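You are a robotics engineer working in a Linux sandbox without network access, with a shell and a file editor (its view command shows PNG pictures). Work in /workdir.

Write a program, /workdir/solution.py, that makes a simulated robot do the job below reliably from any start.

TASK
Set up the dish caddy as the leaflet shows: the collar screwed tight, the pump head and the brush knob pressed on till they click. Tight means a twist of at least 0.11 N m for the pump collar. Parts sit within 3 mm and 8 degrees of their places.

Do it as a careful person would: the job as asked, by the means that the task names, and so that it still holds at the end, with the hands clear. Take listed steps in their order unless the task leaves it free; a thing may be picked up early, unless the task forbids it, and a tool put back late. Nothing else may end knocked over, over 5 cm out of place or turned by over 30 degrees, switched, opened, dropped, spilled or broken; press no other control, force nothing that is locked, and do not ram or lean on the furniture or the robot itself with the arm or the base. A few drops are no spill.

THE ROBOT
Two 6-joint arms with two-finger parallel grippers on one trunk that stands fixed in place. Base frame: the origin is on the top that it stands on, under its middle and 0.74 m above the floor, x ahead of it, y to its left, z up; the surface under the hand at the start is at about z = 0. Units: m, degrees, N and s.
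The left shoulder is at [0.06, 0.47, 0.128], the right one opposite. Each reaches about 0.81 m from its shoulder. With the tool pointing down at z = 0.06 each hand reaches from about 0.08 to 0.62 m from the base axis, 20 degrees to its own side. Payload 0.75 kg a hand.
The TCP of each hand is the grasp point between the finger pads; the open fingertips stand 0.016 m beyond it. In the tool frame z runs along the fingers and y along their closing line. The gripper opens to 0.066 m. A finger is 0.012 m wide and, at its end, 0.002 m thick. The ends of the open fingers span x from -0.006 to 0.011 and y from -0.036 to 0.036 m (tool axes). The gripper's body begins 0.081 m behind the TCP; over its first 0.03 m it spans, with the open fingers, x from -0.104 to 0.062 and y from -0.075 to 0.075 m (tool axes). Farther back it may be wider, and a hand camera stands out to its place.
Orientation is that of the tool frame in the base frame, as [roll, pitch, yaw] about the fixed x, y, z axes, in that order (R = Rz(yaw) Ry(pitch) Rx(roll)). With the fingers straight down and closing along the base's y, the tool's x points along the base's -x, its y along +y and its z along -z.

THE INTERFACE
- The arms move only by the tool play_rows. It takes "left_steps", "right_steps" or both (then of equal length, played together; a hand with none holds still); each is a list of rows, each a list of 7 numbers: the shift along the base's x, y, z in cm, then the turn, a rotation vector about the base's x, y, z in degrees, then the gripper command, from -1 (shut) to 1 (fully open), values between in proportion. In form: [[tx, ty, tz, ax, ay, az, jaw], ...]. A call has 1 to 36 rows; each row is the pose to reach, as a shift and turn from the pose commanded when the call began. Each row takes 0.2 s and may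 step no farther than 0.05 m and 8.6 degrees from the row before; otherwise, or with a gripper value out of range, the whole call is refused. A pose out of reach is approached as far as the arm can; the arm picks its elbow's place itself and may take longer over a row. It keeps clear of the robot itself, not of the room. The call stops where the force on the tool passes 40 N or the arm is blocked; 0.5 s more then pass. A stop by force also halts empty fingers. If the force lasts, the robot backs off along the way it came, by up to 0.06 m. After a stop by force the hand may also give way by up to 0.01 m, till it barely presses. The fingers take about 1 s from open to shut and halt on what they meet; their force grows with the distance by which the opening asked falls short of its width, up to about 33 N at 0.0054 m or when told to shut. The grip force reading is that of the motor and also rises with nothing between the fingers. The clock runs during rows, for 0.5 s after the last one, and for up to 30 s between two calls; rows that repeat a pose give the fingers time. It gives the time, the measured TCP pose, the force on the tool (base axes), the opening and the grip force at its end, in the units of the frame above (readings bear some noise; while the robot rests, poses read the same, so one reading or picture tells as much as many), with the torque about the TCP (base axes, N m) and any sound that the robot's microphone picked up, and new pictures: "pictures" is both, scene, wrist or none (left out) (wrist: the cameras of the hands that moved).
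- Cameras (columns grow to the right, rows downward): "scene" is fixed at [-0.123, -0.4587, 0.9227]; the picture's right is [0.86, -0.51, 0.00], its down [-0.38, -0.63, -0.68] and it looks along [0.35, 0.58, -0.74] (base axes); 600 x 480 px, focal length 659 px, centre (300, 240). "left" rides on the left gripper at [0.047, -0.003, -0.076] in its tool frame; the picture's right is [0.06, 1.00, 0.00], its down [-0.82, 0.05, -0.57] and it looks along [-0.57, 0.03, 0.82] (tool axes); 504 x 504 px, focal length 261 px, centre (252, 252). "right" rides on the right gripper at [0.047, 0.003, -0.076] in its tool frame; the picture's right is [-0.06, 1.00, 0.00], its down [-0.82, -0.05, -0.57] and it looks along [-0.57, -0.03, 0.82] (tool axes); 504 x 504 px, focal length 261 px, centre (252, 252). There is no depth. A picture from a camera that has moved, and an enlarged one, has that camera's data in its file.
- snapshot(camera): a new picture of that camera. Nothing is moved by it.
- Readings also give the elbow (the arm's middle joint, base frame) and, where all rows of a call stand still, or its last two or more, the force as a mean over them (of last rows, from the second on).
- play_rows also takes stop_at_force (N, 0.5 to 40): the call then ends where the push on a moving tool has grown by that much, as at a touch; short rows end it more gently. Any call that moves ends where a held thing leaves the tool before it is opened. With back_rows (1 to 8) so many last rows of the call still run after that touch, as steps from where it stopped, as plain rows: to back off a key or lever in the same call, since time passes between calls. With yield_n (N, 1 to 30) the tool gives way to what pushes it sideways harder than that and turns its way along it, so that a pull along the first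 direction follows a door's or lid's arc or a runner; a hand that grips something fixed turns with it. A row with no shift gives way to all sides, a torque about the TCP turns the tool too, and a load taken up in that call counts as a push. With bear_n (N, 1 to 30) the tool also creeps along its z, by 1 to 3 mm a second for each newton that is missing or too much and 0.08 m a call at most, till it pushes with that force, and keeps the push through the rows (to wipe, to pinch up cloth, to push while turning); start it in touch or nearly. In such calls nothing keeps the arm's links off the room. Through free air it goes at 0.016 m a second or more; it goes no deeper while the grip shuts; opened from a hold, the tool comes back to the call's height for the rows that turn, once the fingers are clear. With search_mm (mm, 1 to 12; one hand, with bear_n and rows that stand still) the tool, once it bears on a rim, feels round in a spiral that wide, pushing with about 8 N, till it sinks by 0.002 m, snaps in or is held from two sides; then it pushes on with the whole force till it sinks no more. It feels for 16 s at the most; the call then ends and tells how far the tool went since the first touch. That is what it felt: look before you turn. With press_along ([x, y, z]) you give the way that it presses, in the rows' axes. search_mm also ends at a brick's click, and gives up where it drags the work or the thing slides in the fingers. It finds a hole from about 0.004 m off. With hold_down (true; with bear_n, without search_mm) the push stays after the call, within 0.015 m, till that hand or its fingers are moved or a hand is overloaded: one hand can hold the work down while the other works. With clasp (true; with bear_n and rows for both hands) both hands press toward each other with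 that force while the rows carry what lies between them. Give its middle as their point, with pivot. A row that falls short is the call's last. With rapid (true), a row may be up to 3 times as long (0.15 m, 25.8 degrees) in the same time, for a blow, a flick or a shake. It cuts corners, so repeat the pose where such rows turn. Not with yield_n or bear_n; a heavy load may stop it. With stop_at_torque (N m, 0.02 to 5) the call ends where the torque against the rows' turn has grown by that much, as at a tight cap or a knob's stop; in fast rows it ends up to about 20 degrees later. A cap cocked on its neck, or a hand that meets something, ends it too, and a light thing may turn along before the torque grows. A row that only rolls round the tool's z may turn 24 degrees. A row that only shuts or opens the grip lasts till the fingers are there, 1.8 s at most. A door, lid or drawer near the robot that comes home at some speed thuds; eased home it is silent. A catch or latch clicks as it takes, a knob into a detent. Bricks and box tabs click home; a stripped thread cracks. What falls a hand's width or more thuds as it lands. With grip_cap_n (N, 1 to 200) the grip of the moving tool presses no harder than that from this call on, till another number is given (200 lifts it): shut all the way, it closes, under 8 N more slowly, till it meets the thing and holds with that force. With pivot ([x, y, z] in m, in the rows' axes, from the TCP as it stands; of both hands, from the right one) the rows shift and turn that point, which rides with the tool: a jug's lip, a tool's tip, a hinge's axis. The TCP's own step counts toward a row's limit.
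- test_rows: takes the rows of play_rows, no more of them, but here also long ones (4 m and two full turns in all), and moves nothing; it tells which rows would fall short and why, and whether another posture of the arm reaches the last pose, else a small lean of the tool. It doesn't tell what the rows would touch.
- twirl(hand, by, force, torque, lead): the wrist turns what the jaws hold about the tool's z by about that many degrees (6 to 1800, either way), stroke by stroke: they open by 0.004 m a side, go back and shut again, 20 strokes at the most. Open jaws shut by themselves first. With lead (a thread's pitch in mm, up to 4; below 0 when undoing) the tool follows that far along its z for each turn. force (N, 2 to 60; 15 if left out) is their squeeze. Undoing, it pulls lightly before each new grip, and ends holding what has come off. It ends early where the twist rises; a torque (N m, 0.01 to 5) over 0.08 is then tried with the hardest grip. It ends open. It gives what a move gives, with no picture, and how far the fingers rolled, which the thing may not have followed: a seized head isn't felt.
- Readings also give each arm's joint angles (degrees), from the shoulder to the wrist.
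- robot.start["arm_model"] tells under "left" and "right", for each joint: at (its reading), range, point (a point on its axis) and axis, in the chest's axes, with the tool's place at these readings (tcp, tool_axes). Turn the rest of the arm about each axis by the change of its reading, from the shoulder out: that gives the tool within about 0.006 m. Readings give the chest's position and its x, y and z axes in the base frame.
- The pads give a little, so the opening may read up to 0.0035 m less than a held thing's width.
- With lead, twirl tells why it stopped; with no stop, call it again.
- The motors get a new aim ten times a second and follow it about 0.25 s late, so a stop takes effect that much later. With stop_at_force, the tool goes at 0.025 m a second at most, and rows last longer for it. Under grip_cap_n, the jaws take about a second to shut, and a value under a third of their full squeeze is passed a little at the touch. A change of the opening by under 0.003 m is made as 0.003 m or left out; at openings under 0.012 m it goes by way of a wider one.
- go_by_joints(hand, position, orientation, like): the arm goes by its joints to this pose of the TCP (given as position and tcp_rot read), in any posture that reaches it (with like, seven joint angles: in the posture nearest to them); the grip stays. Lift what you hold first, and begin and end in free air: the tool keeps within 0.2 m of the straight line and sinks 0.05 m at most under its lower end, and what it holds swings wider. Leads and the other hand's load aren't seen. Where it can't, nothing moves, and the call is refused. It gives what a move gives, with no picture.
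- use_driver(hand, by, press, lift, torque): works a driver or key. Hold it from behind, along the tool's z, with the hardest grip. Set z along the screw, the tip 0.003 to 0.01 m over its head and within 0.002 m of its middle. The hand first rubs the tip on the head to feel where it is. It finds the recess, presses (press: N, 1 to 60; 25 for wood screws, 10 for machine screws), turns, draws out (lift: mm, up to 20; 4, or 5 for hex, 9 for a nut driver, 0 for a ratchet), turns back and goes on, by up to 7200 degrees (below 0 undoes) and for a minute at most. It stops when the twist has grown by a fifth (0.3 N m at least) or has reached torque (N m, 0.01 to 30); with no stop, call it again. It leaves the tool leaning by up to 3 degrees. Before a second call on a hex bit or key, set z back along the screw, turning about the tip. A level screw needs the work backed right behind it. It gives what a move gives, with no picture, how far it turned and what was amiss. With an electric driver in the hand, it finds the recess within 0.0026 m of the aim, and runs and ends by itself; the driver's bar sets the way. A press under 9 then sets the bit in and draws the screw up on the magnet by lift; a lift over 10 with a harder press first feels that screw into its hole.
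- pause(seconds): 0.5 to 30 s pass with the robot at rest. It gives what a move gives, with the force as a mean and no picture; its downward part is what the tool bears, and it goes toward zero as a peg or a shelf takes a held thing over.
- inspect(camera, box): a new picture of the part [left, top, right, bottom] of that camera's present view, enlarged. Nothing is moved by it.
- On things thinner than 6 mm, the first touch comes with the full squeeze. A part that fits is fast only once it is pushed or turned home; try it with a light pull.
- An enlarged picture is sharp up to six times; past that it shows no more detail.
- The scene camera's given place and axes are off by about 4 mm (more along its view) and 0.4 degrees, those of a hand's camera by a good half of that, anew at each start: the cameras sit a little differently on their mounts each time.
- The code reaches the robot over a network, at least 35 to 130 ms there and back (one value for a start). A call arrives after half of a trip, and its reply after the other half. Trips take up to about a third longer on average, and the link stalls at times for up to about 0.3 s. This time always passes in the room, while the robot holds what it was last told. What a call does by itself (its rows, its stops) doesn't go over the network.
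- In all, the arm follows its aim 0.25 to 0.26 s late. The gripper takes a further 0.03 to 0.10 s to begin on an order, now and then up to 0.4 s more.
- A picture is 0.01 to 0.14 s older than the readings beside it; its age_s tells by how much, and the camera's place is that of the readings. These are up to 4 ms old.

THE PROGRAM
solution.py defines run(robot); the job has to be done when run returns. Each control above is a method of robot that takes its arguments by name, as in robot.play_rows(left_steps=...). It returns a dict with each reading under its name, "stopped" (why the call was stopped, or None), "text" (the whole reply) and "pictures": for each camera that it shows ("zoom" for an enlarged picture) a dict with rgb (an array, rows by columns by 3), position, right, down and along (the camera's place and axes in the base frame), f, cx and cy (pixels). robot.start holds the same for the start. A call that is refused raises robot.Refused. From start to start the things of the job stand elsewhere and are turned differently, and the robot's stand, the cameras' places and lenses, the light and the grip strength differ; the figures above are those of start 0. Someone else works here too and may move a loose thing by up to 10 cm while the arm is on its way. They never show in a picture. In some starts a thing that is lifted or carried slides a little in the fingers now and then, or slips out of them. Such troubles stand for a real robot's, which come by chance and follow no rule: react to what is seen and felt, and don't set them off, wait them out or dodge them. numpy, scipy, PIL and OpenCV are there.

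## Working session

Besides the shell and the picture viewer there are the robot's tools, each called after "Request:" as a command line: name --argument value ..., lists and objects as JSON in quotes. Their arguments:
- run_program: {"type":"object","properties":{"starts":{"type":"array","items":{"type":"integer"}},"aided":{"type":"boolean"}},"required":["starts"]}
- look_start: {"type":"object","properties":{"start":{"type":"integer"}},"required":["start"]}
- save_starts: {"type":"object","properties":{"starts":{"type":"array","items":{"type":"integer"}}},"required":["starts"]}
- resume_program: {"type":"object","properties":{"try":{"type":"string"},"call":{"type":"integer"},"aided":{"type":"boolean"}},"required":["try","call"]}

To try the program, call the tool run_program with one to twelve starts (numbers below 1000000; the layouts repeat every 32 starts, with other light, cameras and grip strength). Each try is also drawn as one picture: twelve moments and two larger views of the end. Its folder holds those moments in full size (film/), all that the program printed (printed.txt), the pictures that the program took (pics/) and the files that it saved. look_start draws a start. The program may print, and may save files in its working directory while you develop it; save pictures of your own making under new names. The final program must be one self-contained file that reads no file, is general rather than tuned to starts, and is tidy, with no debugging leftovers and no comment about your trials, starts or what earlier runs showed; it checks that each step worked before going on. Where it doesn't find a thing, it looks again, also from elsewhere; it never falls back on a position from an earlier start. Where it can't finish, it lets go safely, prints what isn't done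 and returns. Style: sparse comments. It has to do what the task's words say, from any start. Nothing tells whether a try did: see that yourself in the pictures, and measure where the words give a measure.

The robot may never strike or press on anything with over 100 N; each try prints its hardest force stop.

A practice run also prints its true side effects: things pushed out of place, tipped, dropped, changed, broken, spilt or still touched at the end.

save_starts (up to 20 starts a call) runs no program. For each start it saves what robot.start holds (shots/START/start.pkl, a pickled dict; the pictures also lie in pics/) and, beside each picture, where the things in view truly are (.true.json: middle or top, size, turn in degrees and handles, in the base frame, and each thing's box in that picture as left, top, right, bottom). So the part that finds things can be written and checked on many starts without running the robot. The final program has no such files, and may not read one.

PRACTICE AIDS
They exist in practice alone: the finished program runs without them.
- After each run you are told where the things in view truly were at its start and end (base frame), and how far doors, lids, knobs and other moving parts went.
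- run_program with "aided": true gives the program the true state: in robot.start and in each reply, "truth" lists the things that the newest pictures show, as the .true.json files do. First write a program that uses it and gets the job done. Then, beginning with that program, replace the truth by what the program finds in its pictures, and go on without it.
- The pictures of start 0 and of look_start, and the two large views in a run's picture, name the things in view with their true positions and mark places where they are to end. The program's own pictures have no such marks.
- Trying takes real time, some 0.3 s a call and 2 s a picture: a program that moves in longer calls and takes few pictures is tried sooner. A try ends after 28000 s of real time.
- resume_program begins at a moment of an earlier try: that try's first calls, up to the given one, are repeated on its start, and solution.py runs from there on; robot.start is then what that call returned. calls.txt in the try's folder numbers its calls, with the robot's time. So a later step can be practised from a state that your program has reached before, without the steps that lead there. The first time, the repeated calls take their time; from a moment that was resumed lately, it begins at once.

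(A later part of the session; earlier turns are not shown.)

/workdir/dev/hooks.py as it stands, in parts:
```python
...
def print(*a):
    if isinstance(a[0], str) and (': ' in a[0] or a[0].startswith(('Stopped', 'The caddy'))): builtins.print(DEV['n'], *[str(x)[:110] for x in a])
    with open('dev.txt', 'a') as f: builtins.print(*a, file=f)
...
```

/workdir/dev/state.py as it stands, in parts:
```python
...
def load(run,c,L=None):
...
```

Request:
run_program --starts '[363,364,365,366,367,368,369,370,371,372,373]'

```text
start 363: the program ran to its end; ended at 701 s after 384 calls; force stops 0; side effects: none; picture: runs/050_start363/film.png
truly, at the start (base frame, m): stoneware caddy middle [0.346, 0.226, 0.017], turned -94.0 degrees; amber soap bottle middle [0.442, 0.427, 0.052], turned -27.0 degrees; soap pump middle [0.326, 0.398, 0.068], turned -104.0 degrees; drip cup middle [0.243, 0.312, 0.013], turned 96.0 degrees; pot brush middle [0.256, 0.071, 0.023], turned 39.0 degrees; sponge basket middle [0.398, 0.005, 0.023], turned 51.0 degrees; dry orange sponge middle [0.448, 0.174, 0.036], turned 167.0 degrees; pump collar middle [0.321, 0.53, 0.008], turned -59.0 degrees; pump head middle [0.17, 0.057, 0.009], turned -148.0 degrees; brush knob middle [0.203, -0.021, 0.014], turned 17.0 degrees; burr ring middle [0.405, -0.365, 0.012], turned -90.0 degrees; shaft bridge middle [0.325, -0.37, 0.008], turned -90.0 degrees; mill case middle [0.365, -0.24, 0.037], turned -90.0 degrees; wooden pump holder middle [0.326, 0.398, 0.023], turned -104.0 degrees; coffee mill leaflet middle [0.614, -0.24, 0.133], turned -90.0 degrees; grounds drawer middle [0.245, -0.242, 0.018], turned 0.0 degrees
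truly, at the end (base frame, m): stoneware caddy middle [0.346, 0.225, 0.017], turned -94.0 degrees; amber soap bottle middle [0.351, 0.289, 0.058], turned 85.0 degrees; soap pump middle [0.351, 0.289, 0.079], turned -126.0 degrees; drip cup middle [0.346, 0.221, 0.033], turned 178.0 degrees; pot brush middle [0.346, 0.221, 0.046], turned 55.0 degrees; sponge basket middle [0.341, 0.158, 0.029], turned 86.0 degrees; dry orange sponge middle [0.341, 0.157, 0.045], turned 86.0 degrees; pump collar middle [0.351, 0.289, 0.106], turned -31.0 degrees; pump head middle [0.339, 0.29, 0.138], turned -93.0 degrees; brush knob middle [0.346, 0.221, 0.073], turned -101.0 degrees; wooden pump holder middle [0.326, 0.398, 0.023], turned -104.0 degrees; mill crank middle [0.255, -0.377, 0.019], turned -90.0 degrees; shaft bridge middle [0.325, -0.37, 0.008], turned -90.0 degrees; burr ring middle [0.405, -0.365, 0.012], turned -90.0 degrees; mill case middle [0.365, -0.24, 0.037], turned -90.0 degrees; grounds drawer middle [0.245, -0.242, 0.018], turned 0.0 degrees
The caddy is set up.

start 364: the program ran to its end; ended at 804 s after 440 calls; force stops 0; side effects: none; picture: runs/050_start364/film.png
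truly, at the start (base frame, m): stoneware caddy middle [0.339, 0.142, 0.017], turned 8.0 degrees; amber soap bottle middle [0.374, 0.302, 0.052], turned 114.0 degrees; soap pump middle [0.235, 0.376, 0.068], turned -100.0 degrees; drip cup middle [0.38, 0.411, 0.013], turned 60.0 degrees; pot brush middle [0.139, 0.194, 0.023], turned -112.0 degrees; sponge basket middle [0.316, 0.021, 0.023], turned 177.0 degrees; dry orange sponge middle [0.365, -0.078, 0.036], turned 108.0 degrees; pump collar middle [0.289, 0.25, 0.008], turned 105.0 degrees; pump head middle [0.139, 0.327, 0.009], turned -95.0 degrees; brush knob middle [0.172, -0.052, 0.014], turned 145.0 degrees; burr ring middle [0.355, -0.415, 0.012], turned -90.0 degrees; shaft bridge middle [0.275, -0.42, 0.008], turned -90.0 degrees; mill case middle [0.315, -0.29, 0.037], turned -90.0 degrees; mill crank middle [0.205, -0.427, 0.019], turned -90.0 degrees; coffee mill leaflet middle [0.564, -0.29, 0.133], turned -90.0 degrees; wooden pump holder middle [0.235, 0.376, 0.023], turned -100.0 degrees
truly, at the end (base frame, m): stoneware caddy middle [0.34, 0.141, 0.017], turned 8.0 degrees; amber soap bottle middle [0.277, 0.132, 0.058], turned 98.0 degrees; soap pump middle [0.276, 0.132, 0.079], turned -129.0 degrees; drip cup middle [0.344, 0.141, 0.033], turned 15.0 degrees; pot brush middle [0.343, 0.141, 0.046], turned -55.0 degrees; sponge basket middle [0.407, 0.15, 0.029], turned -172.0 degrees; dry orange sponge middle [0.408, 0.149, 0.045], turned -172.0 degrees; pump collar middle [0.277, 0.132, 0.106], turned 92.0 degrees; pump head middle [0.278, 0.12, 0.138], turned 9.0 degrees; brush knob middle [0.343, 0.141, 0.073], turned 109.0 degrees; burr ring middle [0.355, -0.415, 0.012], turned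 -90.0 degrees; wooden pump holder middle [0.236, 0.374, 0.023], turned -100.0 degrees; shaft bridge middle [0.275, -0.42, 0.008], turned -90.0 degrees; mill crank middle [0.205, -0.427, 0.019], turned -90.0 degrees; mill case middle [0.315, -0.29, 0.037], turned -90.0 degrees; coarse strainer middle [0.25, 0.67, 0.019], turned -90.0 degrees
The caddy is set up.

start 365: the program ran to its end; ended at 763 s after 414 calls; force stops 0; side effects: none; picture: runs/050_start365/film.png
truly, at the start (base frame, m): stoneware caddy middle [0.301, 0.098, 0.017], turned 83.0 degrees; amber soap bottle middle [0.027, 0.302, 0.052], turned -110.0 degrees; soap pump middle [0.226, 0.325, 0.068], turned -71.0 degrees; drip cup middle [0.32, 0.28, 0.013], turned -19.0 degrees; pot brush middle [0.058, 0.119, 0.023], turned -112.0 degrees; sponge basket middle [0.1, -0.047, 0.023], turned -8.0 degrees; dry orange sponge middle [0.4, 0.208, 0.036], turned 164.0 degrees; pump collar middle [0.178, 0.181, 0.008], turned -126.0 degrees; pump head middle [0.219, 0.26, 0.009], turned -79.0 degrees; brush knob middle [0.282, -0.049, 0.014], turned -165.0 degrees; burr ring middle [0.355, -0.415, 0.012], turned -90.0 degrees; shaft bridge middle [0.275, -0.42, 0.008], turned -90.0 degrees; mill case middle [0.315, -0.29, 0.037], turned -90.0 degrees; mill crank middle [0.205, -0.427, 0.019], turned -90.0 degrees; coffee mill leaflet middle [0.564, -0.29, 0.133], turned -90.0 degrees; wooden pump holder middle [0.226, 0.325, 0.023], turned -71.0 degrees
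truly, at the end (base frame, m): stoneware caddy middle [0.301, 0.097, 0.017], turned 83.0 degrees; amber soap bottle middle [0.294, 0.033, 0.058], turned -7.0 degrees; soap pump middle [0.294, 0.033, 0.079], turned -89.0 degrees; drip cup middle [0.302, 0.101, 0.033], turned 62.0 degrees; pot brush middle [0.302, 0.1, 0.046], turned -55.0 degrees; sponge basket middle [0.31, 0.165, 0.029], turned 83.0 degrees; dry orange sponge middle [0.31, 0.165, 0.045], turned 83.0 degrees; pump collar middle [0.294, 0.033, 0.106], turned -130.0 degrees; pump head middle [0.306, 0.032, 0.14], turned 84.0 degrees; brush knob middle [0.302, 0.1, 0.073], turned -114.0 degrees; burr ring middle [0.355, -0.415, 0.012], turned -90.0 degrees; shaft bridge middle [0.275, -0.42, 0.008], turned -90.0 degrees; mill crank middle [0.205, -0.427, 0.019], turned -90.0 degrees; mill case middle [0.315, -0.29, 0.037], turned -90.0 degrees; wooden pump holder middle [0.227, 0.325, 0.023], turned -71.0 degrees; coarse strainer middle [0.25, 0.67, 0.019], turned -90.0 degrees
The caddy is set up.

start 366: the program ran to its end; ended at 740 s after 400 calls; force stops 0; side effects: none; picture: runs/050_start366/film.png
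truly, at the start (base frame, m): stoneware caddy middle [0.23, 0.156, 0.017], turned -3.0 degrees; amber soap bottle middle [0.307, 0.055, 0.052], turned 9.0 degrees; soap pump middle [0.399, 0.315, 0.068], turned -83.0 degrees; drip cup middle [0.045, 0.174, 0.013], turned 77.0 degrees; pot brush middle [0.108, -0.096, 0.023], turned 178.0 degrees; sponge basket middle [0.126, 0.035, 0.023], turned 34.0 degrees; dry orange sponge middle [0.268, -0.064, 0.036], turned 64.0 degrees; pump collar middle [0.309, 0.432, 0.008], turned -96.0 degrees; pump head middle [0.158, 0.329, 0.009], turned -41.0 degrees; brush knob middle [0.33, 0.351, 0.014], turned 53.0 degrees; burr ring middle [0.355, -0.415, 0.012], turned -90.0 degrees; shaft bridge middle [0.275, -0.42, 0.008], turned -90.0 degrees; mill case middle [0.315, -0.29, 0.037], turned -90.0 degrees; coffee mill leaflet middle [0.564, -0.29, 0.133], turned -90.0 degrees; wooden pump holder middle [0.399, 0.315, 0.023], turned -83.0 degrees; grounds drawer middle [0.195, -0.292, 0.018], turned 0.0 degrees
truly, at the end (base frame, m): stoneware caddy middle [0.23, 0.155, 0.017], turned -3.0 degrees; amber soap bottle middle [0.166, 0.158, 0.058], turned -4.0 degrees; soap pump middle [0.166, 0.159, 0.079], turned -113.0 degrees; drip cup middle [0.235, 0.154, 0.033], turned -141.0 degrees; pot brush middle [0.235, 0.154, 0.046], turned 131.0 degrees; sponge basket middle [0.298, 0.152, 0.029], turned -3.0 degrees; dry orange sponge middle [0.297, 0.151, 0.045], turned -3.0 degrees; pump collar middle [0.166, 0.158, 0.106], turned -156.0 degrees; pump head middle [0.166, 0.146, 0.139], turned -2.0 degrees; brush knob middle [0.235, 0.154, 0.073], turned 131.0 degrees; burr ring middle [0.355, -0.415, 0.012], turned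 -90.0 degrees; shaft bridge middle [0.275, -0.42, 0.008], turned -90.0 degrees; mill crank middle [0.205, -0.427, 0.019], turned -90.0 degrees; mill case middle [0.315, -0.29, 0.037], turned -90.0 degrees; wooden pump holder middle [0.399, 0.315, 0.023], turned -83.0 degrees; coarse strainer middle [0.25, 0.67, 0.019], turned -90.0 degrees
The caddy is set up.

start 367: the program ran to its end; ended at 747 s after 392 calls; force stops 0; side effects: none; picture: runs/050_start367/film.png
truly, at the start (base frame, m): stoneware caddy middle [0.294, 0.225, 0.017], turned -88.0 degrees; amber soap bottle middle [0.341, 0.378, 0.052], turned -142.0 degrees; soap pump middle [0.262, 0.401, 0.068], turned -93.0 degrees; drip cup middle [0.04, 0.112, 0.013], turned 101.0 degrees; pot brush middle [0.27, 0.002, 0.023], turned 141.0 degrees; sponge basket middle [0.411, 0.14, 0.023], turned -85.0 degrees; dry orange sponge middle [0.177, 0.149, 0.036], turned 75.0 degrees; pump collar middle [0.15, 0.373, 0.008], turned -6.0 degrees; pump head middle [0.25, 0.078, 0.009], turned 27.0 degrees; brush knob middle [0.396, -0.021, 0.014], turned -43.0 degrees; burr ring middle [0.355, -0.365, 0.012], turned -90.0 degrees; mill case middle [0.315, -0.24, 0.037], turned -90.0 degrees; wooden pump holder middle [0.262, 0.401, 0.023], turned -93.0 degrees; coffee mill leaflet middle [0.564, -0.24, 0.133], turned -90.0 degrees; burr shaft middle [0.365, -0.13, 0.052], turned -90.0 degrees; coarse strainer middle [0.25, 0.72, 0.019], turned -90.0 degrees
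truly, at the end (base frame, m): stoneware caddy middle [0.294, 0.224, 0.017], turned -88.0 degrees; amber soap bottle middle [0.293, 0.288, 0.058], turned -178.0 degrees; soap pump middle [0.293, 0.287, 0.079], turned -114.0 degrees; drip cup middle [0.295, 0.22, 0.033], turned 36.0 degrees; pot brush middle [0.294, 0.22, 0.046], turned 7.0 degrees; sponge basket middle [0.297, 0.157, 0.029], turned 92.0 degrees; dry orange sponge middle [0.296, 0.157, 0.045], turned 92.0 degrees; pump collar middle [0.293, 0.288, 0.106], turned 0.0 degrees; pump head middle [0.281, 0.287, 0.138], turned -88.0 degrees; brush knob middle [0.294, 0.22, 0.073], turned -176.0 degrees; wooden pump holder middle [0.262, 0.401, 0.023], turned -93.0 degrees; burr ring middle [0.355, -0.365, 0.012], turned -90.0 degrees; shaft bridge middle [0.275, -0.37, 0.008], turned -90.0 degrees; mill case middle [0.315, -0.24, 0.037], turned -90.0 degrees; coarse strainer middle [0.25, 0.72, 0.019], turned -90.0 degrees; coffee mill leaflet middle [0.564, -0.24, 0.133], turned -90.0 degrees
The caddy is set up.

start 368: the program ran to its end; ended at 688 s after 375 calls; force stops 0; side effects: none; picture: runs/050_start368/film.png
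truly, at the start (base frame, m): stoneware caddy middle [0.299, 0.169, 0.017], turned -85.0 degrees; amber soap bottle middle [0.406, 0.184, 0.052], turned -30.0 degrees; soap pump middle [0.258, 0.371, 0.068], turned -126.0 degrees; drip cup middle [0.111, 0.139, 0.013], turned -120.0 degrees; pot brush middle [0.095, 0.277, 0.023], turned 113.0 degrees; sponge basket middle [0.278, 0.03, 0.023], turned -88.0 degrees; dry orange sponge middle [0.337, -0.041, 0.036], turned -89.0 degrees; pump collar middle [0.403, 0.388, 0.008], turned -11.0 degrees; pump head middle [0.406, 0.317, 0.009], turned 119.0 degrees; brush knob middle [0.136, -0.026, 0.014], turned -66.0 degrees; burr ring middle [0.355, -0.415, 0.012], turned -90.0 degrees; shaft bridge middle [0.275, -0.42, 0.008], turned -90.0 degrees; mill case middle [0.315, -0.29, 0.037], turned -90.0 degrees; mill crank middle [0.205, -0.427, 0.019], turned -90.0 degrees; coffee mill leaflet middle [0.564, -0.29, 0.133], turned -90.0 degrees; wooden pump holder middle [0.258, 0.371, 0.023], turned -126.0 degrees
truly, at the end (base frame, m): stoneware caddy middle [0.299, 0.169, 0.017], turned -85.0 degrees; amber soap bottle middle [0.294, 0.232, 0.058], turned 5.0 degrees; soap pump middle [0.294, 0.232, 0.079], turned -145.0 degrees; drip cup middle [0.3, 0.165, 0.033], turned -101.0 degrees; pot brush middle [0.3, 0.164, 0.046], turned 164.0 degrees; sponge basket middle [0.305, 0.101, 0.029], turned -85.0 degrees; dry orange sponge middle [0.306, 0.101, 0.045], turned -85.0 degrees; pump collar middle [0.294, 0.232, 0.106], turned -83.0 degrees; pump head middle [0.281, 0.231, 0.138], turned -85.0 degrees; brush knob middle [0.3, 0.164, 0.073], turned -173.0 degrees; burr ring middle [0.355, -0.415, 0.012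], turned -90.0 degrees; shaft bridge middle [0.275, -0.42, 0.008], turned -90.0 degrees; wooden pump holder middle [0.258, 0.371, 0.023], turned -126.0 degrees; mill crank middle [0.205, -0.427, 0.019], turned -90.0 degrees; mill case middle [0.315, -0.29, 0.037], turned -90.0 degrees; coarse strainer middle [0.25, 0.67, 0.019], turned -90.0 degrees
The caddy is set up.

start 369: the program ran to its end; ended at 826 s after 425 calls; force stops 0; side effects: none; picture: runs/050_start369/film.png
truly, at the start (base frame, m): stoneware caddy middle [0.364, 0.206, 0.017], turned -89.0 degrees; amber soap bottle middle [0.456, 0.217, 0.052], turned -93.0 degrees; soap pump middle [0.437, 0.387, 0.068], turned -81.0 degrees; drip cup middle [0.202, -0.012, 0.013], turned -18.0 degrees; pot brush middle [0.236, 0.267, 0.023], turned -87.0 degrees; sponge basket middle [0.416, -0.035, 0.023], turned -61.0 degrees; dry orange sponge middle [0.369, -0.111, 0.036], turned -107.0 degrees; pump collar middle [0.38, 0.035, 0.008], turned 170.0 degrees; pump head middle [0.234, 0.174, 0.009], turned -129.0 degrees; brush knob middle [0.158, 0.161, 0.014], turned -117.0 degrees; burr ring middle [0.405, -0.415, 0.012], turned -90.0 degrees; shaft bridge middle [0.325, -0.42, 0.008], turned -90.0 degrees; mill case middle [0.365, -0.29, 0.037], turned -90.0 degrees; coffee mill leaflet middle [0.614, -0.29, 0.133], turned -90.0 degrees; grounds drawer middle [0.245, -0.292, 0.018], turned 0.0 degrees; burr shaft middle [0.415, -0.18, 0.052], turned -90.0 degrees
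truly, at the end (base frame, m): stoneware caddy middle [0.364, 0.205, 0.017], turned -90.0 degrees; amber soap bottle middle [0.364, 0.268, 0.058], turned 0.0 degrees; soap pump middle [0.364, 0.269, 0.079], turned -109.0 degrees; drip cup middle [0.365, 0.201, 0.033], turned -147.0 degrees; pot brush middle [0.365, 0.201, 0.046], turned -98.0 degrees; sponge basket middle [0.365, 0.137, 0.029], turned 90.0 degrees; dry orange sponge middle [0.364, 0.137, 0.045], turned 90.0 degrees; pump collar middle [0.364, 0.268, 0.106], turned -175.0 degrees; pump head middle [0.352, 0.269, 0.138], turned -89.0 degrees; brush knob middle [0.365, 0.201, 0.073], turned -91.0 degrees; mill crank middle [0.255, -0.427, 0.019], turned -90.0 degrees; shaft bridge middle [0.325, -0.42, 0.008], turned -90.0 degrees; burr ring middle [0.405, -0.415, 0.012], turned -90.0 degrees; wooden pump holder middle [0.438, 0.386, 0.023], turned -81.0 degrees; mill case middle [0.365, -0.29, 0.037], turned -90.0 degrees; coarse strainer middle [0.3, 0.67, 0.019], turned -90.0 degrees
The caddy is set up.

start 370: the program ran to its end; ended at 766 s after 408 calls; force stops 0; side effects: none; picture: runs/050_start370/film.png
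truly, at the start (base frame, m): stoneware caddy middle [0.404, 0.138, 0.017], turned -111.0 degrees; amber soap bottle middle [0.346, 0.434, 0.052], turned -36.0 degrees; soap pump middle [0.335, 0.331, 0.068], turned -115.0 degrees; drip cup middle [0.256, 0.451, 0.013], turned 108.0 degrees; pot brush middle [0.299, -0.016, 0.023], turned 117.0 degrees; sponge basket middle [0.148, 0.028, 0.023], turned 176.0 degrees; dry orange sponge middle [0.427, -0.015, 0.036], turned 73.0 degrees; pump collar middle [0.106, 0.223, 0.008], turned -112.0 degrees; pump head middle [0.234, 0.17, 0.009], turned -65.0 degrees; brush knob middle [0.274, 0.101, 0.014], turned -30.0 degrees; burr shaft middle [0.415, -0.13, 0.052], turned -90.0 degrees; knurled grind nut middle [0.35, -0.12, 0.005], turned -90.0 degrees; bean hopper middle [0.265, -0.115, 0.017], turned -90.0 degrees; wooden pump holder middle [0.335, 0.331, 0.023], turned -115.0 degrees; mill case middle [0.365, -0.24, 0.037], turned -90.0 degrees; grounds drawer middle [0.245, -0.242, 0.018], turned 0.0 degrees
truly, at the end (base frame, m): stoneware caddy middle [0.405, 0.137, 0.017], turned -112.0 degrees; amber soap bottle middle [0.429, 0.196, 0.058], turned -112.0 degrees; soap pump middle [0.429, 0.196, 0.079], turned -124.0 degrees; drip cup middle [0.404, 0.133, 0.033], turned 32.0 degrees; pot brush middle [0.404, 0.133, 0.046], turned -6.0 degrees; sponge basket middle [0.38, 0.073, 0.029], turned -112.0 degrees; dry orange sponge middle [0.38, 0.073, 0.045], turned 68.0 degrees; pump collar middle [0.429, 0.196, 0.106], turned -80.0 degrees; pump head middle [0.417, 0.201, 0.138], turned -112.0 degrees; brush knob middle [0.404, 0.133, 0.073], turned 85.0 degrees; mill crank middle [0.255, -0.377, 0.019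], turned -90.0 degrees; wooden pump holder middle [0.335, 0.331, 0.023], turned -115.0 degrees; shaft bridge middle [0.325, -0.37, 0.008], turned -90.0 degrees; burr ring middle [0.405, -0.365, 0.012], turned -90.0 degrees; mill case middle [0.365, -0.24, 0.037], turned -90.0 degrees; grounds drawer middle [0.245, -0.242, 0.018], turned 0.0 degrees
brush: it has slid in the fingers
The caddy is set up.

start 371: the program ran to its end; ended at 699 s after 394 calls; force stops 0; side effects: none; picture: runs/050_start371/film.png
truly, at the start (base frame, m): stoneware caddy middle [0.363, 0.219, 0.017], turned -80.0 degrees; amber soap bottle middle [0.236, 0.298, 0.052], turned 135.0 degrees; soap pump middle [0.2, 0.379, 0.068], turned -128.0 degrees; drip cup middle [0.14, 0.053, 0.013], turned 36.0 degrees; pot brush middle [0.254, 0.05, 0.023], turned 51.0 degrees; sponge basket middle [0.357, 0.054, 0.023], turned -66.0 degrees; dry orange sponge middle [0.472, 0.152, 0.036], turned 160.0 degrees; pump collar middle [0.394, 0.433, 0.008], turned 122.0 degrees; pump head middle [0.271, 0.411, 0.009], turned 161.0 degrees; brush knob middle [0.432, 0.051, 0.014], turned -2.0 degrees; burr ring middle [0.405, -0.365, 0.012], turned -90.0 degrees; shaft bridge middle [0.325, -0.37, 0.008], turned -90.0 degrees; mill crank middle [0.255, -0.377, 0.019], turned -90.0 degrees; mill case middle [0.365, -0.24, 0.037], turned -90.0 degrees; wooden pump holder middle [0.2, 0.379, 0.023], turned -128.0 degrees; coffee mill leaflet middle [0.614, -0.24, 0.133], turned -90.0 degrees
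truly, at the end (base frame, m): stoneware caddy middle [0.364, 0.219, 0.017], turned -80.0 degrees; amber soap bottle middle [0.353, 0.281, 0.058], turned 99.0 degrees; soap pump middle [0.354, 0.281, 0.079], turned -88.0 degrees; drip cup middle [0.365, 0.214, 0.033], turned 32.0 degrees; pot brush middle [0.366, 0.214, 0.046], turned 40.0 degrees; sponge basket middle [0.375, 0.151, 0.029], turned -80.0 degrees; dry orange sponge middle [0.375, 0.151, 0.045], turned 99.0 degrees; pump collar middle [0.353, 0.281, 0.106], turned -124.0 degrees; pump head middle [0.342, 0.279, 0.138], turned -80.0 degrees; brush knob middle [0.366, 0.214, 0.073], turned 148.0 degrees; mill crank middle [0.255, -0.377, 0.019], turned -90.0 degrees; shaft bridge middle [0.325, -0.37, 0.008], turned -90.0 degrees; burr ring middle [0.405, -0.365, 0.012], turned -90.0 degrees; wooden pump holder middle [0.202, 0.378, 0.023], turned -128.0 degrees; mill case middle [0.365, -0.24, 0.037], turned -90.0 degrees; grounds drawer middle [0.245, -0.242, 0.018], turned 0.0 degrees
The caddy is set up.

start 372: the program ran to its end; ended at 1009 s after 570 calls; force stops 2, the hardest at 45 N; side effects: none; picture: runs/050_start372/film.png
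truly, at the start (base frame, m): stoneware caddy middle [0.305, 0.16, 0.017], turned -90.0 degrees; amber soap bottle middle [0.206, 0.277, 0.052], turned -92.0 degrees; soap pump middle [0.354, 0.378, 0.068], turned -79.0 degrees; drip cup middle [0.324, 0.471, 0.013], turned 88.0 degrees; pot brush middle [0.353, -0.012, 0.023], turned 23.0 degrees; sponge basket middle [0.097, 0.021, 0.023], turned 10.0 degrees; dry orange sponge middle [0.229, -0.015, 0.036], turned -19.0 degrees; pump collar middle [0.172, 0.377, 0.008], turned -96.0 degrees; pump head middle [0.416, 0.13, 0.009], turned -137.0 degrees; brush knob middle [0.166, 0.189, 0.014], turned 42.0 degrees; burr ring middle [0.355, -0.415, 0.012], turned -90.0 degrees; wooden pump holder middle [0.354, 0.378, 0.023], turned -79.0 degrees; mill case middle [0.315, -0.29, 0.037], turned -90.0 degrees; coffee mill leaflet middle [0.564, -0.29, 0.133], turned -90.0 degrees; dish caddy leaflet middle [0.564, 0.16, 0.133], turned -90.0 degrees; grounds drawer middle [0.195, -0.292, 0.018], turned 0.0 degrees
truly, at the end (base frame, m): stoneware caddy middle [0.306, 0.159, 0.017], turned -90.0 degrees; amber soap bottle middle [0.307, 0.222, 0.058], turned -90.0 degrees; soap pump middle [0.307, 0.223, 0.079], turned -100.0 degrees; drip cup middle [0.306, 0.155, 0.033], turned 22.0 degrees; pot brush middle [0.306, 0.155, 0.046], turned -91.0 degrees; sponge basket middle [0.306, 0.091, 0.029], turned 90.0 degrees; dry orange sponge middle [0.305, 0.091, 0.045], turned 90.0 degrees; pump collar middle [0.307, 0.222, 0.106], turned -168.0 degrees; pump head middle [0.294, 0.223, 0.138], turned -90.0 degrees; brush knob middle [0.306, 0.155, 0.073], turned 48.0 degrees; wooden pump holder middle [0.354, 0.378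, 0.023], turned -79.0 degrees; burr ring middle [0.355, -0.415, 0.012], turned -90.0 degrees; shaft bridge middle [0.275, -0.42, 0.008], turned -90.0 degrees; mill case middle [0.315, -0.29, 0.037], turned -90.0 degrees; coarse strainer middle [0.25, 0.67, 0.019], turned -90.0 degrees; coffee mill leaflet middle [0.564, -0.29, 0.133], turned -90.0 degrees
knob: it has slid in the fingers
letting go: stopped in row 3 (left hand): the force on the tool passed its limit at 45 N (the readings are from after the stop); the commanded pose is now the measured one
letting go: stopped in row 3 (left hand): the force on the tool passed its limit at 40 N (the readings are from after the stop); the commanded pose is now the measured one
basket: there is no way to grip it
The caddy is set up.

start 373: the program ran to its end; ended at 769 s after 408 calls; force stops 0; side effects: none; picture: runs/050_start373/film.png
truly, at the start (base frame, m): stoneware caddy middle [0.347, 0.145, 0.017], turned 151.0 degrees; amber soap bottle middle [0.409, 0.332, 0.052], turned -14.0 degrees; soap pump middle [0.204, 0.325, 0.068], turned -82.0 degrees; drip cup middle [0.268, 0.003, 0.013], turned -2.0 degrees; pot brush middle [0.159, -0.081, 0.023], turned -18.0 degrees; sponge basket middle [0.142, 0.224, 0.023], turned -179.0 degrees; dry orange sponge middle [0.38, 0.001, 0.036], turned 88.0 degrees; pump collar middle [0.288, 0.276, 0.008], turned 106.0 degrees; pump head middle [0.327, 0.348, 0.009], turned -89.0 degrees; brush knob middle [0.193, 0.134, 0.014], turned 145.0 degrees; bean hopper middle [0.215, -0.165, 0.017], turned -90.0 degrees; knurled grind nut middle [0.3, -0.17, 0.005], turned -90.0 degrees; burr shaft middle [0.365, -0.18, 0.052], turned -90.0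 degrees; wooden pump holder middle [0.204, 0.324, 0.023], turned -82.0 degrees; mill case middle [0.315, -0.29, 0.037], turned -90.0 degrees; dish caddy leaflet middle [0.564, 0.16, 0.133], turned -90.0 degrees
truly, at the end (base frame, m): stoneware caddy middle [0.347, 0.145, 0.017], turned 151.0 degrees; amber soap bottle middle [0.404, 0.113, 0.058], turned -29.0 degrees; soap pump middle [0.403, 0.113, 0.079], turned -85.0 degrees; drip cup middle [0.344, 0.146, 0.033], turned -177.0 degrees; pot brush middle [0.343, 0.147, 0.046], turned 74.0 degrees; sponge basket middle [0.287, 0.178, 0.029], turned 151.0 degrees; dry orange sponge middle [0.288, 0.179, 0.045], turned -29.0 degrees; pump collar middle [0.404, 0.113, 0.106], turned 91.0 degrees; pump head middle [0.409, 0.124, 0.138], turned 152.0 degrees; brush knob middle [0.343, 0.147, 0.073], turned -173.0 degrees; burr ring middle [0.355, -0.415, 0.012], turned -90.0 degrees; shaft bridge middle [0.275, -0.42, 0.008], turned -90.0 degrees; mill crank middle [0.205, -0.427, 0.019], turned -90.0 degrees; mill case middle [0.315, -0.29, 0.037], turned -90.0 degrees; wooden pump holder middle [0.205, 0.323, 0.023], turned -82.0 degrees; coarse strainer middle [0.25, 0.67, 0.019], turned -90.0 degrees
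The caddy is set up.
```

```bash
cd /workdir; cat runs/050_start372/printed.txt; ls runs/050_start372/pics | sed 's/_.*//' | uniq | tr '\n' ' '; echo; awk '{print}' runs/050_start372/calls.txt | sed -n '330,470p' | awk '{printf "%s:%s ", $1, $2}'; cat tmp/mm.py; cat build.py
```

```text
knob: it has slid in the fingers
letting go: stopped in row 3 (left hand): the force on the tool passed its limit at 45 N (the readings are from after the stop); the commanded pose is now the measured one
letting go: stopped in row 3 (left hand): the force on the tool passed its limit at 40 N (the readings are from after the stop); the commanded pose is now the measured one
basket: there is no way to grip it
The caddy is set up.
000 004 005 006 009 011 014 016 019 022 026 031 034 042 046 050 053 062 066 069 076 080 084 099 103 106 113 117 123 129 135 139 143 169 195 217 219 226 230 232 236 243 245 251 255 260 265 269 273 280 284 290 295 301 304 309 311 317 319 323 326 328 334 336 340 343 345 351 354 359 365 371 377 384 388 394 397 404 409 414 421 426 428 435 443 448 450 456 463 466 471 476 480 485 488 490 492 496 505 508 513 515 518 523 530 533 537 543 547 553 557 560 562 570 574 579 587 591 596 598 600 607 609 613 615 617 619 
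330:608.8 331:610.3 332:611.5 333:612.7 334:613.8 335:615.0 336:615.8 337:617.3 338:618.7 339:623.5 340:624.6 341:626.0 342:626.8 343:628.2 344:629.4 345:630.6 346:631.4 347:632.9 348:634.2 349:639.0 350:640.2 351:641.6 352:642.3 353:643.8 354:645.2 355:646.0 356:647.4 357:648.8 358:650.2 359:655.0 360:656.3 361:657.1 362:658.6 363:659.6 364:660.8 365:664.6 366:665.4 367:667.2 368:668.4 369:669.5 370:670.7 371:671.5 372:672.7 373:673.9 374:675.1 375:676.1 376:677.5 377:681.1 378:681.8 379:684.2 380:685.4 381:686.6 382:687.8 383:688.5 384:690.0 385:690.7 386:692.1 387:693.9 388:695.1 389:696.2 390:697.4 391:698.2 392:699.4 393:700.6 394:701.8 395:703.2 396:704.1 397:705.5 398:709.3 399:710.1 400:711.6 401:712.8 402:714.0 403:715.2 404:715.9 405:717.3 406:718.1 407:719.3 408:721.1 409:723.3 410:729.2 411:730.0 412:731.5 413:733.3 414:734.5 415:735.5 416:736.8 417:737.8 418:738.6 419:740.0 420:744.2 421:745.0 422:746.8 423:748.0 424:749.1 425:750.3 426:751.1 427:752.6 428:753.8 429:755.1 430:756.5 431:757.3 432:759.1 433:760.5 434:761.9 435:762.6 436:763.7 437:765.5 438:767.7 439:768.5 440:777.6 441:779.6 442:780.4 443:787.4 444:788.2 445:795.2 446:796.0 447:801.5 448:813.3 449:814.1 450:815.7 451:817.5 452:818.7 453:819.9 454:821.0 455:822.0 456:823.6 457:824.6 458:825.3 459:826.8 460:829.1 461:829.9 462:831.8 463:833.0 464:834.1 465:835.3 466:836.1 467:837.3 468:838.1 469:839.5 470:840.9 import cv2, numpy as np, sys, glob
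run=sys.argv[1]; ns=list(map(int,sys.argv[2:]))
ims=[]
for n in ns:
    im=cv2.imread(glob.glob(f'runs/{run}/pics/{n:03d}_*.png')[0]); im=cv2.resize(im,(400,400),interpolation=cv2.INTER_AREA)
    cv2.putText(im,str(n),(5,30),0,1,(0,0,255),2); ims.append(im)
while len(ims)%4: ims.append(np.zeros_like(ims[0]))
cv2.imwrite('tmp/m.png',np.vstack([np.hstack(ims[i:i+4]) for i in range(0,len(ims),4)]))
import sys,glob,re
dev='final' not in sys.argv
out=''
for f in sorted(glob.glob('/workdir/src/*.py')):
    for l in open(f):
        if l.rstrip().endswith('#dev'):
            if dev and not re.match(r'from \w+ import \*',l): out+=l
        else: out+=l
if dev:
    out+='\n\n'+open('/workdir/dev/hooks.py').read()
    for f in sys.argv[1:]:
        if ':' in f:
            import pickle,base64
            run,n=f.split(':');L=pickle.load(open(f'/workdir/runs/{run}/log.pkl','rb'))
            out+='\nRESUME = %r\n'%base64.b64encode(pickle.dumps((L['calls'][0][2],L['states'][int(n)],int(n))))
        else: out+='\n\n'+open(f).read()
    out+='''

_run = run
def run(robot):
    try: _run(robot)
    except Exception:
        builtins.print('CRASH'); print(traceback.format_exc()[-700:]); pickle.dump(DEV, open('log.pkl', 'wb'))
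'''
open('/workdir/solution.py','w').write(re.sub(r'\n{4,}','\n\n\n',out))
```

View /workdir/runs/050_start372/film.png

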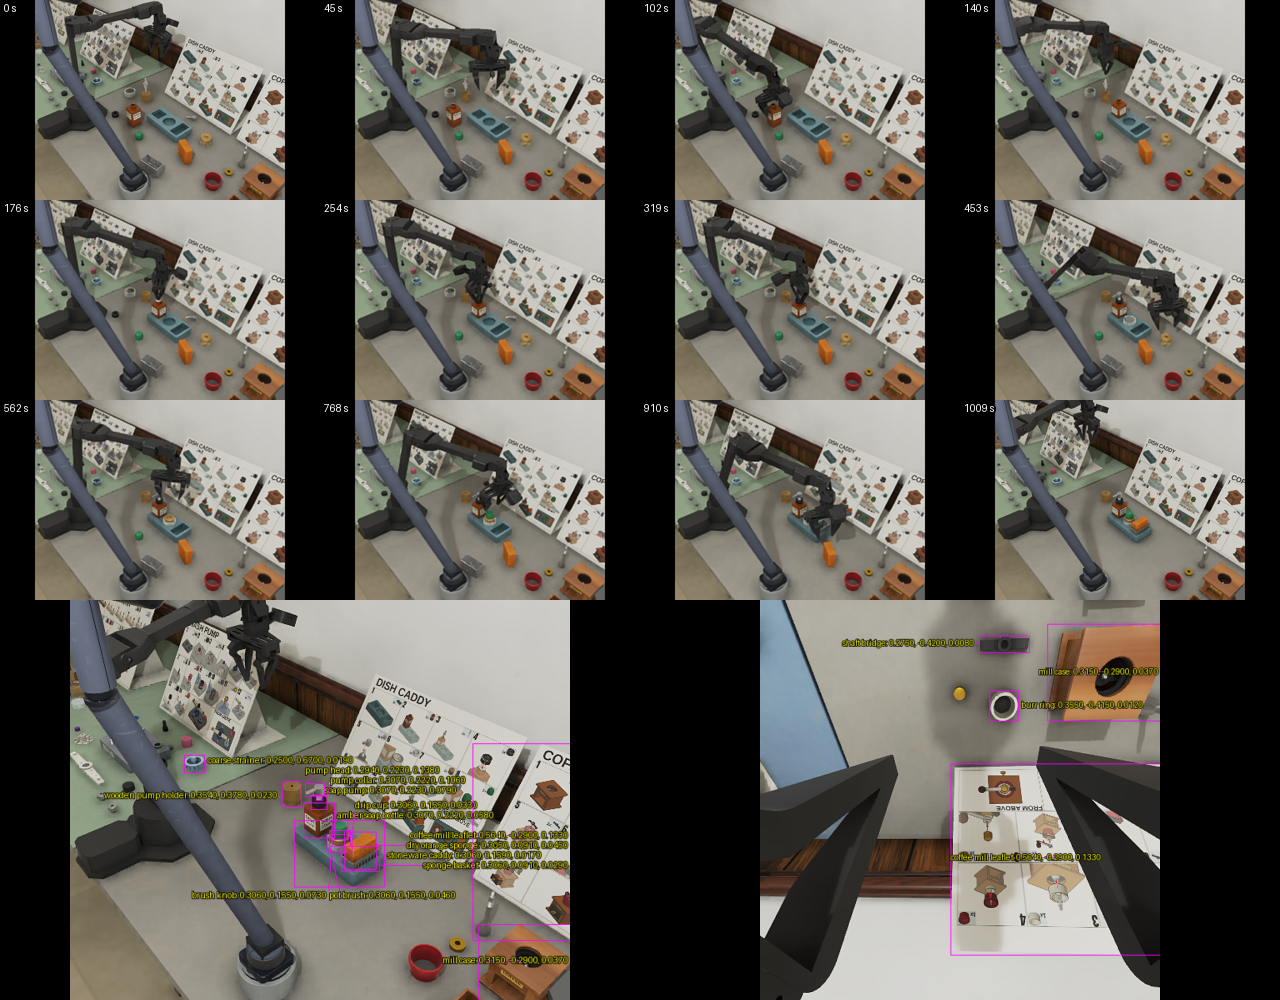

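```bash
cd /workdir && python3 tmp/mm.py 050_start372 351 354 359 365 371 377 384 388 394 397 404 409 414 421 426 428; python3 - <<'E'
import json,glob
for n in (351,354,359,365,371,377,384,388,394,397,404,409,414,421,426,428):
    j=json.load(open(glob.glob(f'/workdir/runs/050_start372/pics/{n:03d}_*.json')[0]))
    print(n,{k:j[k] for k in j if k in('position','time_s')})
E
```

```text
351 {'position': [0.1545, 0.2139, 0.1051]}
354 {'position': [0.2849, 0.1729, 0.1934]}
359 {'position': [0.2825, 0.176, 0.1758]}
365 {'position': [0.2817, 0.1774, 0.1751]}
371 {'position': [0.2821, 0.1783, 0.1717]}
377 {'position': [0.2832, 0.1773, 0.1765]}
384 {'position': [0.2844, 0.1768, 0.1716]}
388 {'position': [0.2833, 0.1772, 0.1775]}
394 {'position': [0.2839, 0.1756, 0.1719]}
397 {'position': [0.288, 0.1714, 0.1776]}
404 {'position': [0.2893, 0.1702, 0.1686]}
409 {'position': [0.1903, 0.1499, 0.1222]}
414 {'position': [0.1912, 0.1482, 0.1091]}
421 {'position': [0.1952, 0.0901, 0.1078]}
426 {'position': [0.1837, 0.097, 0.1057]}
428 {'position': [0.1835, 0.0972, 0.1039]}
```

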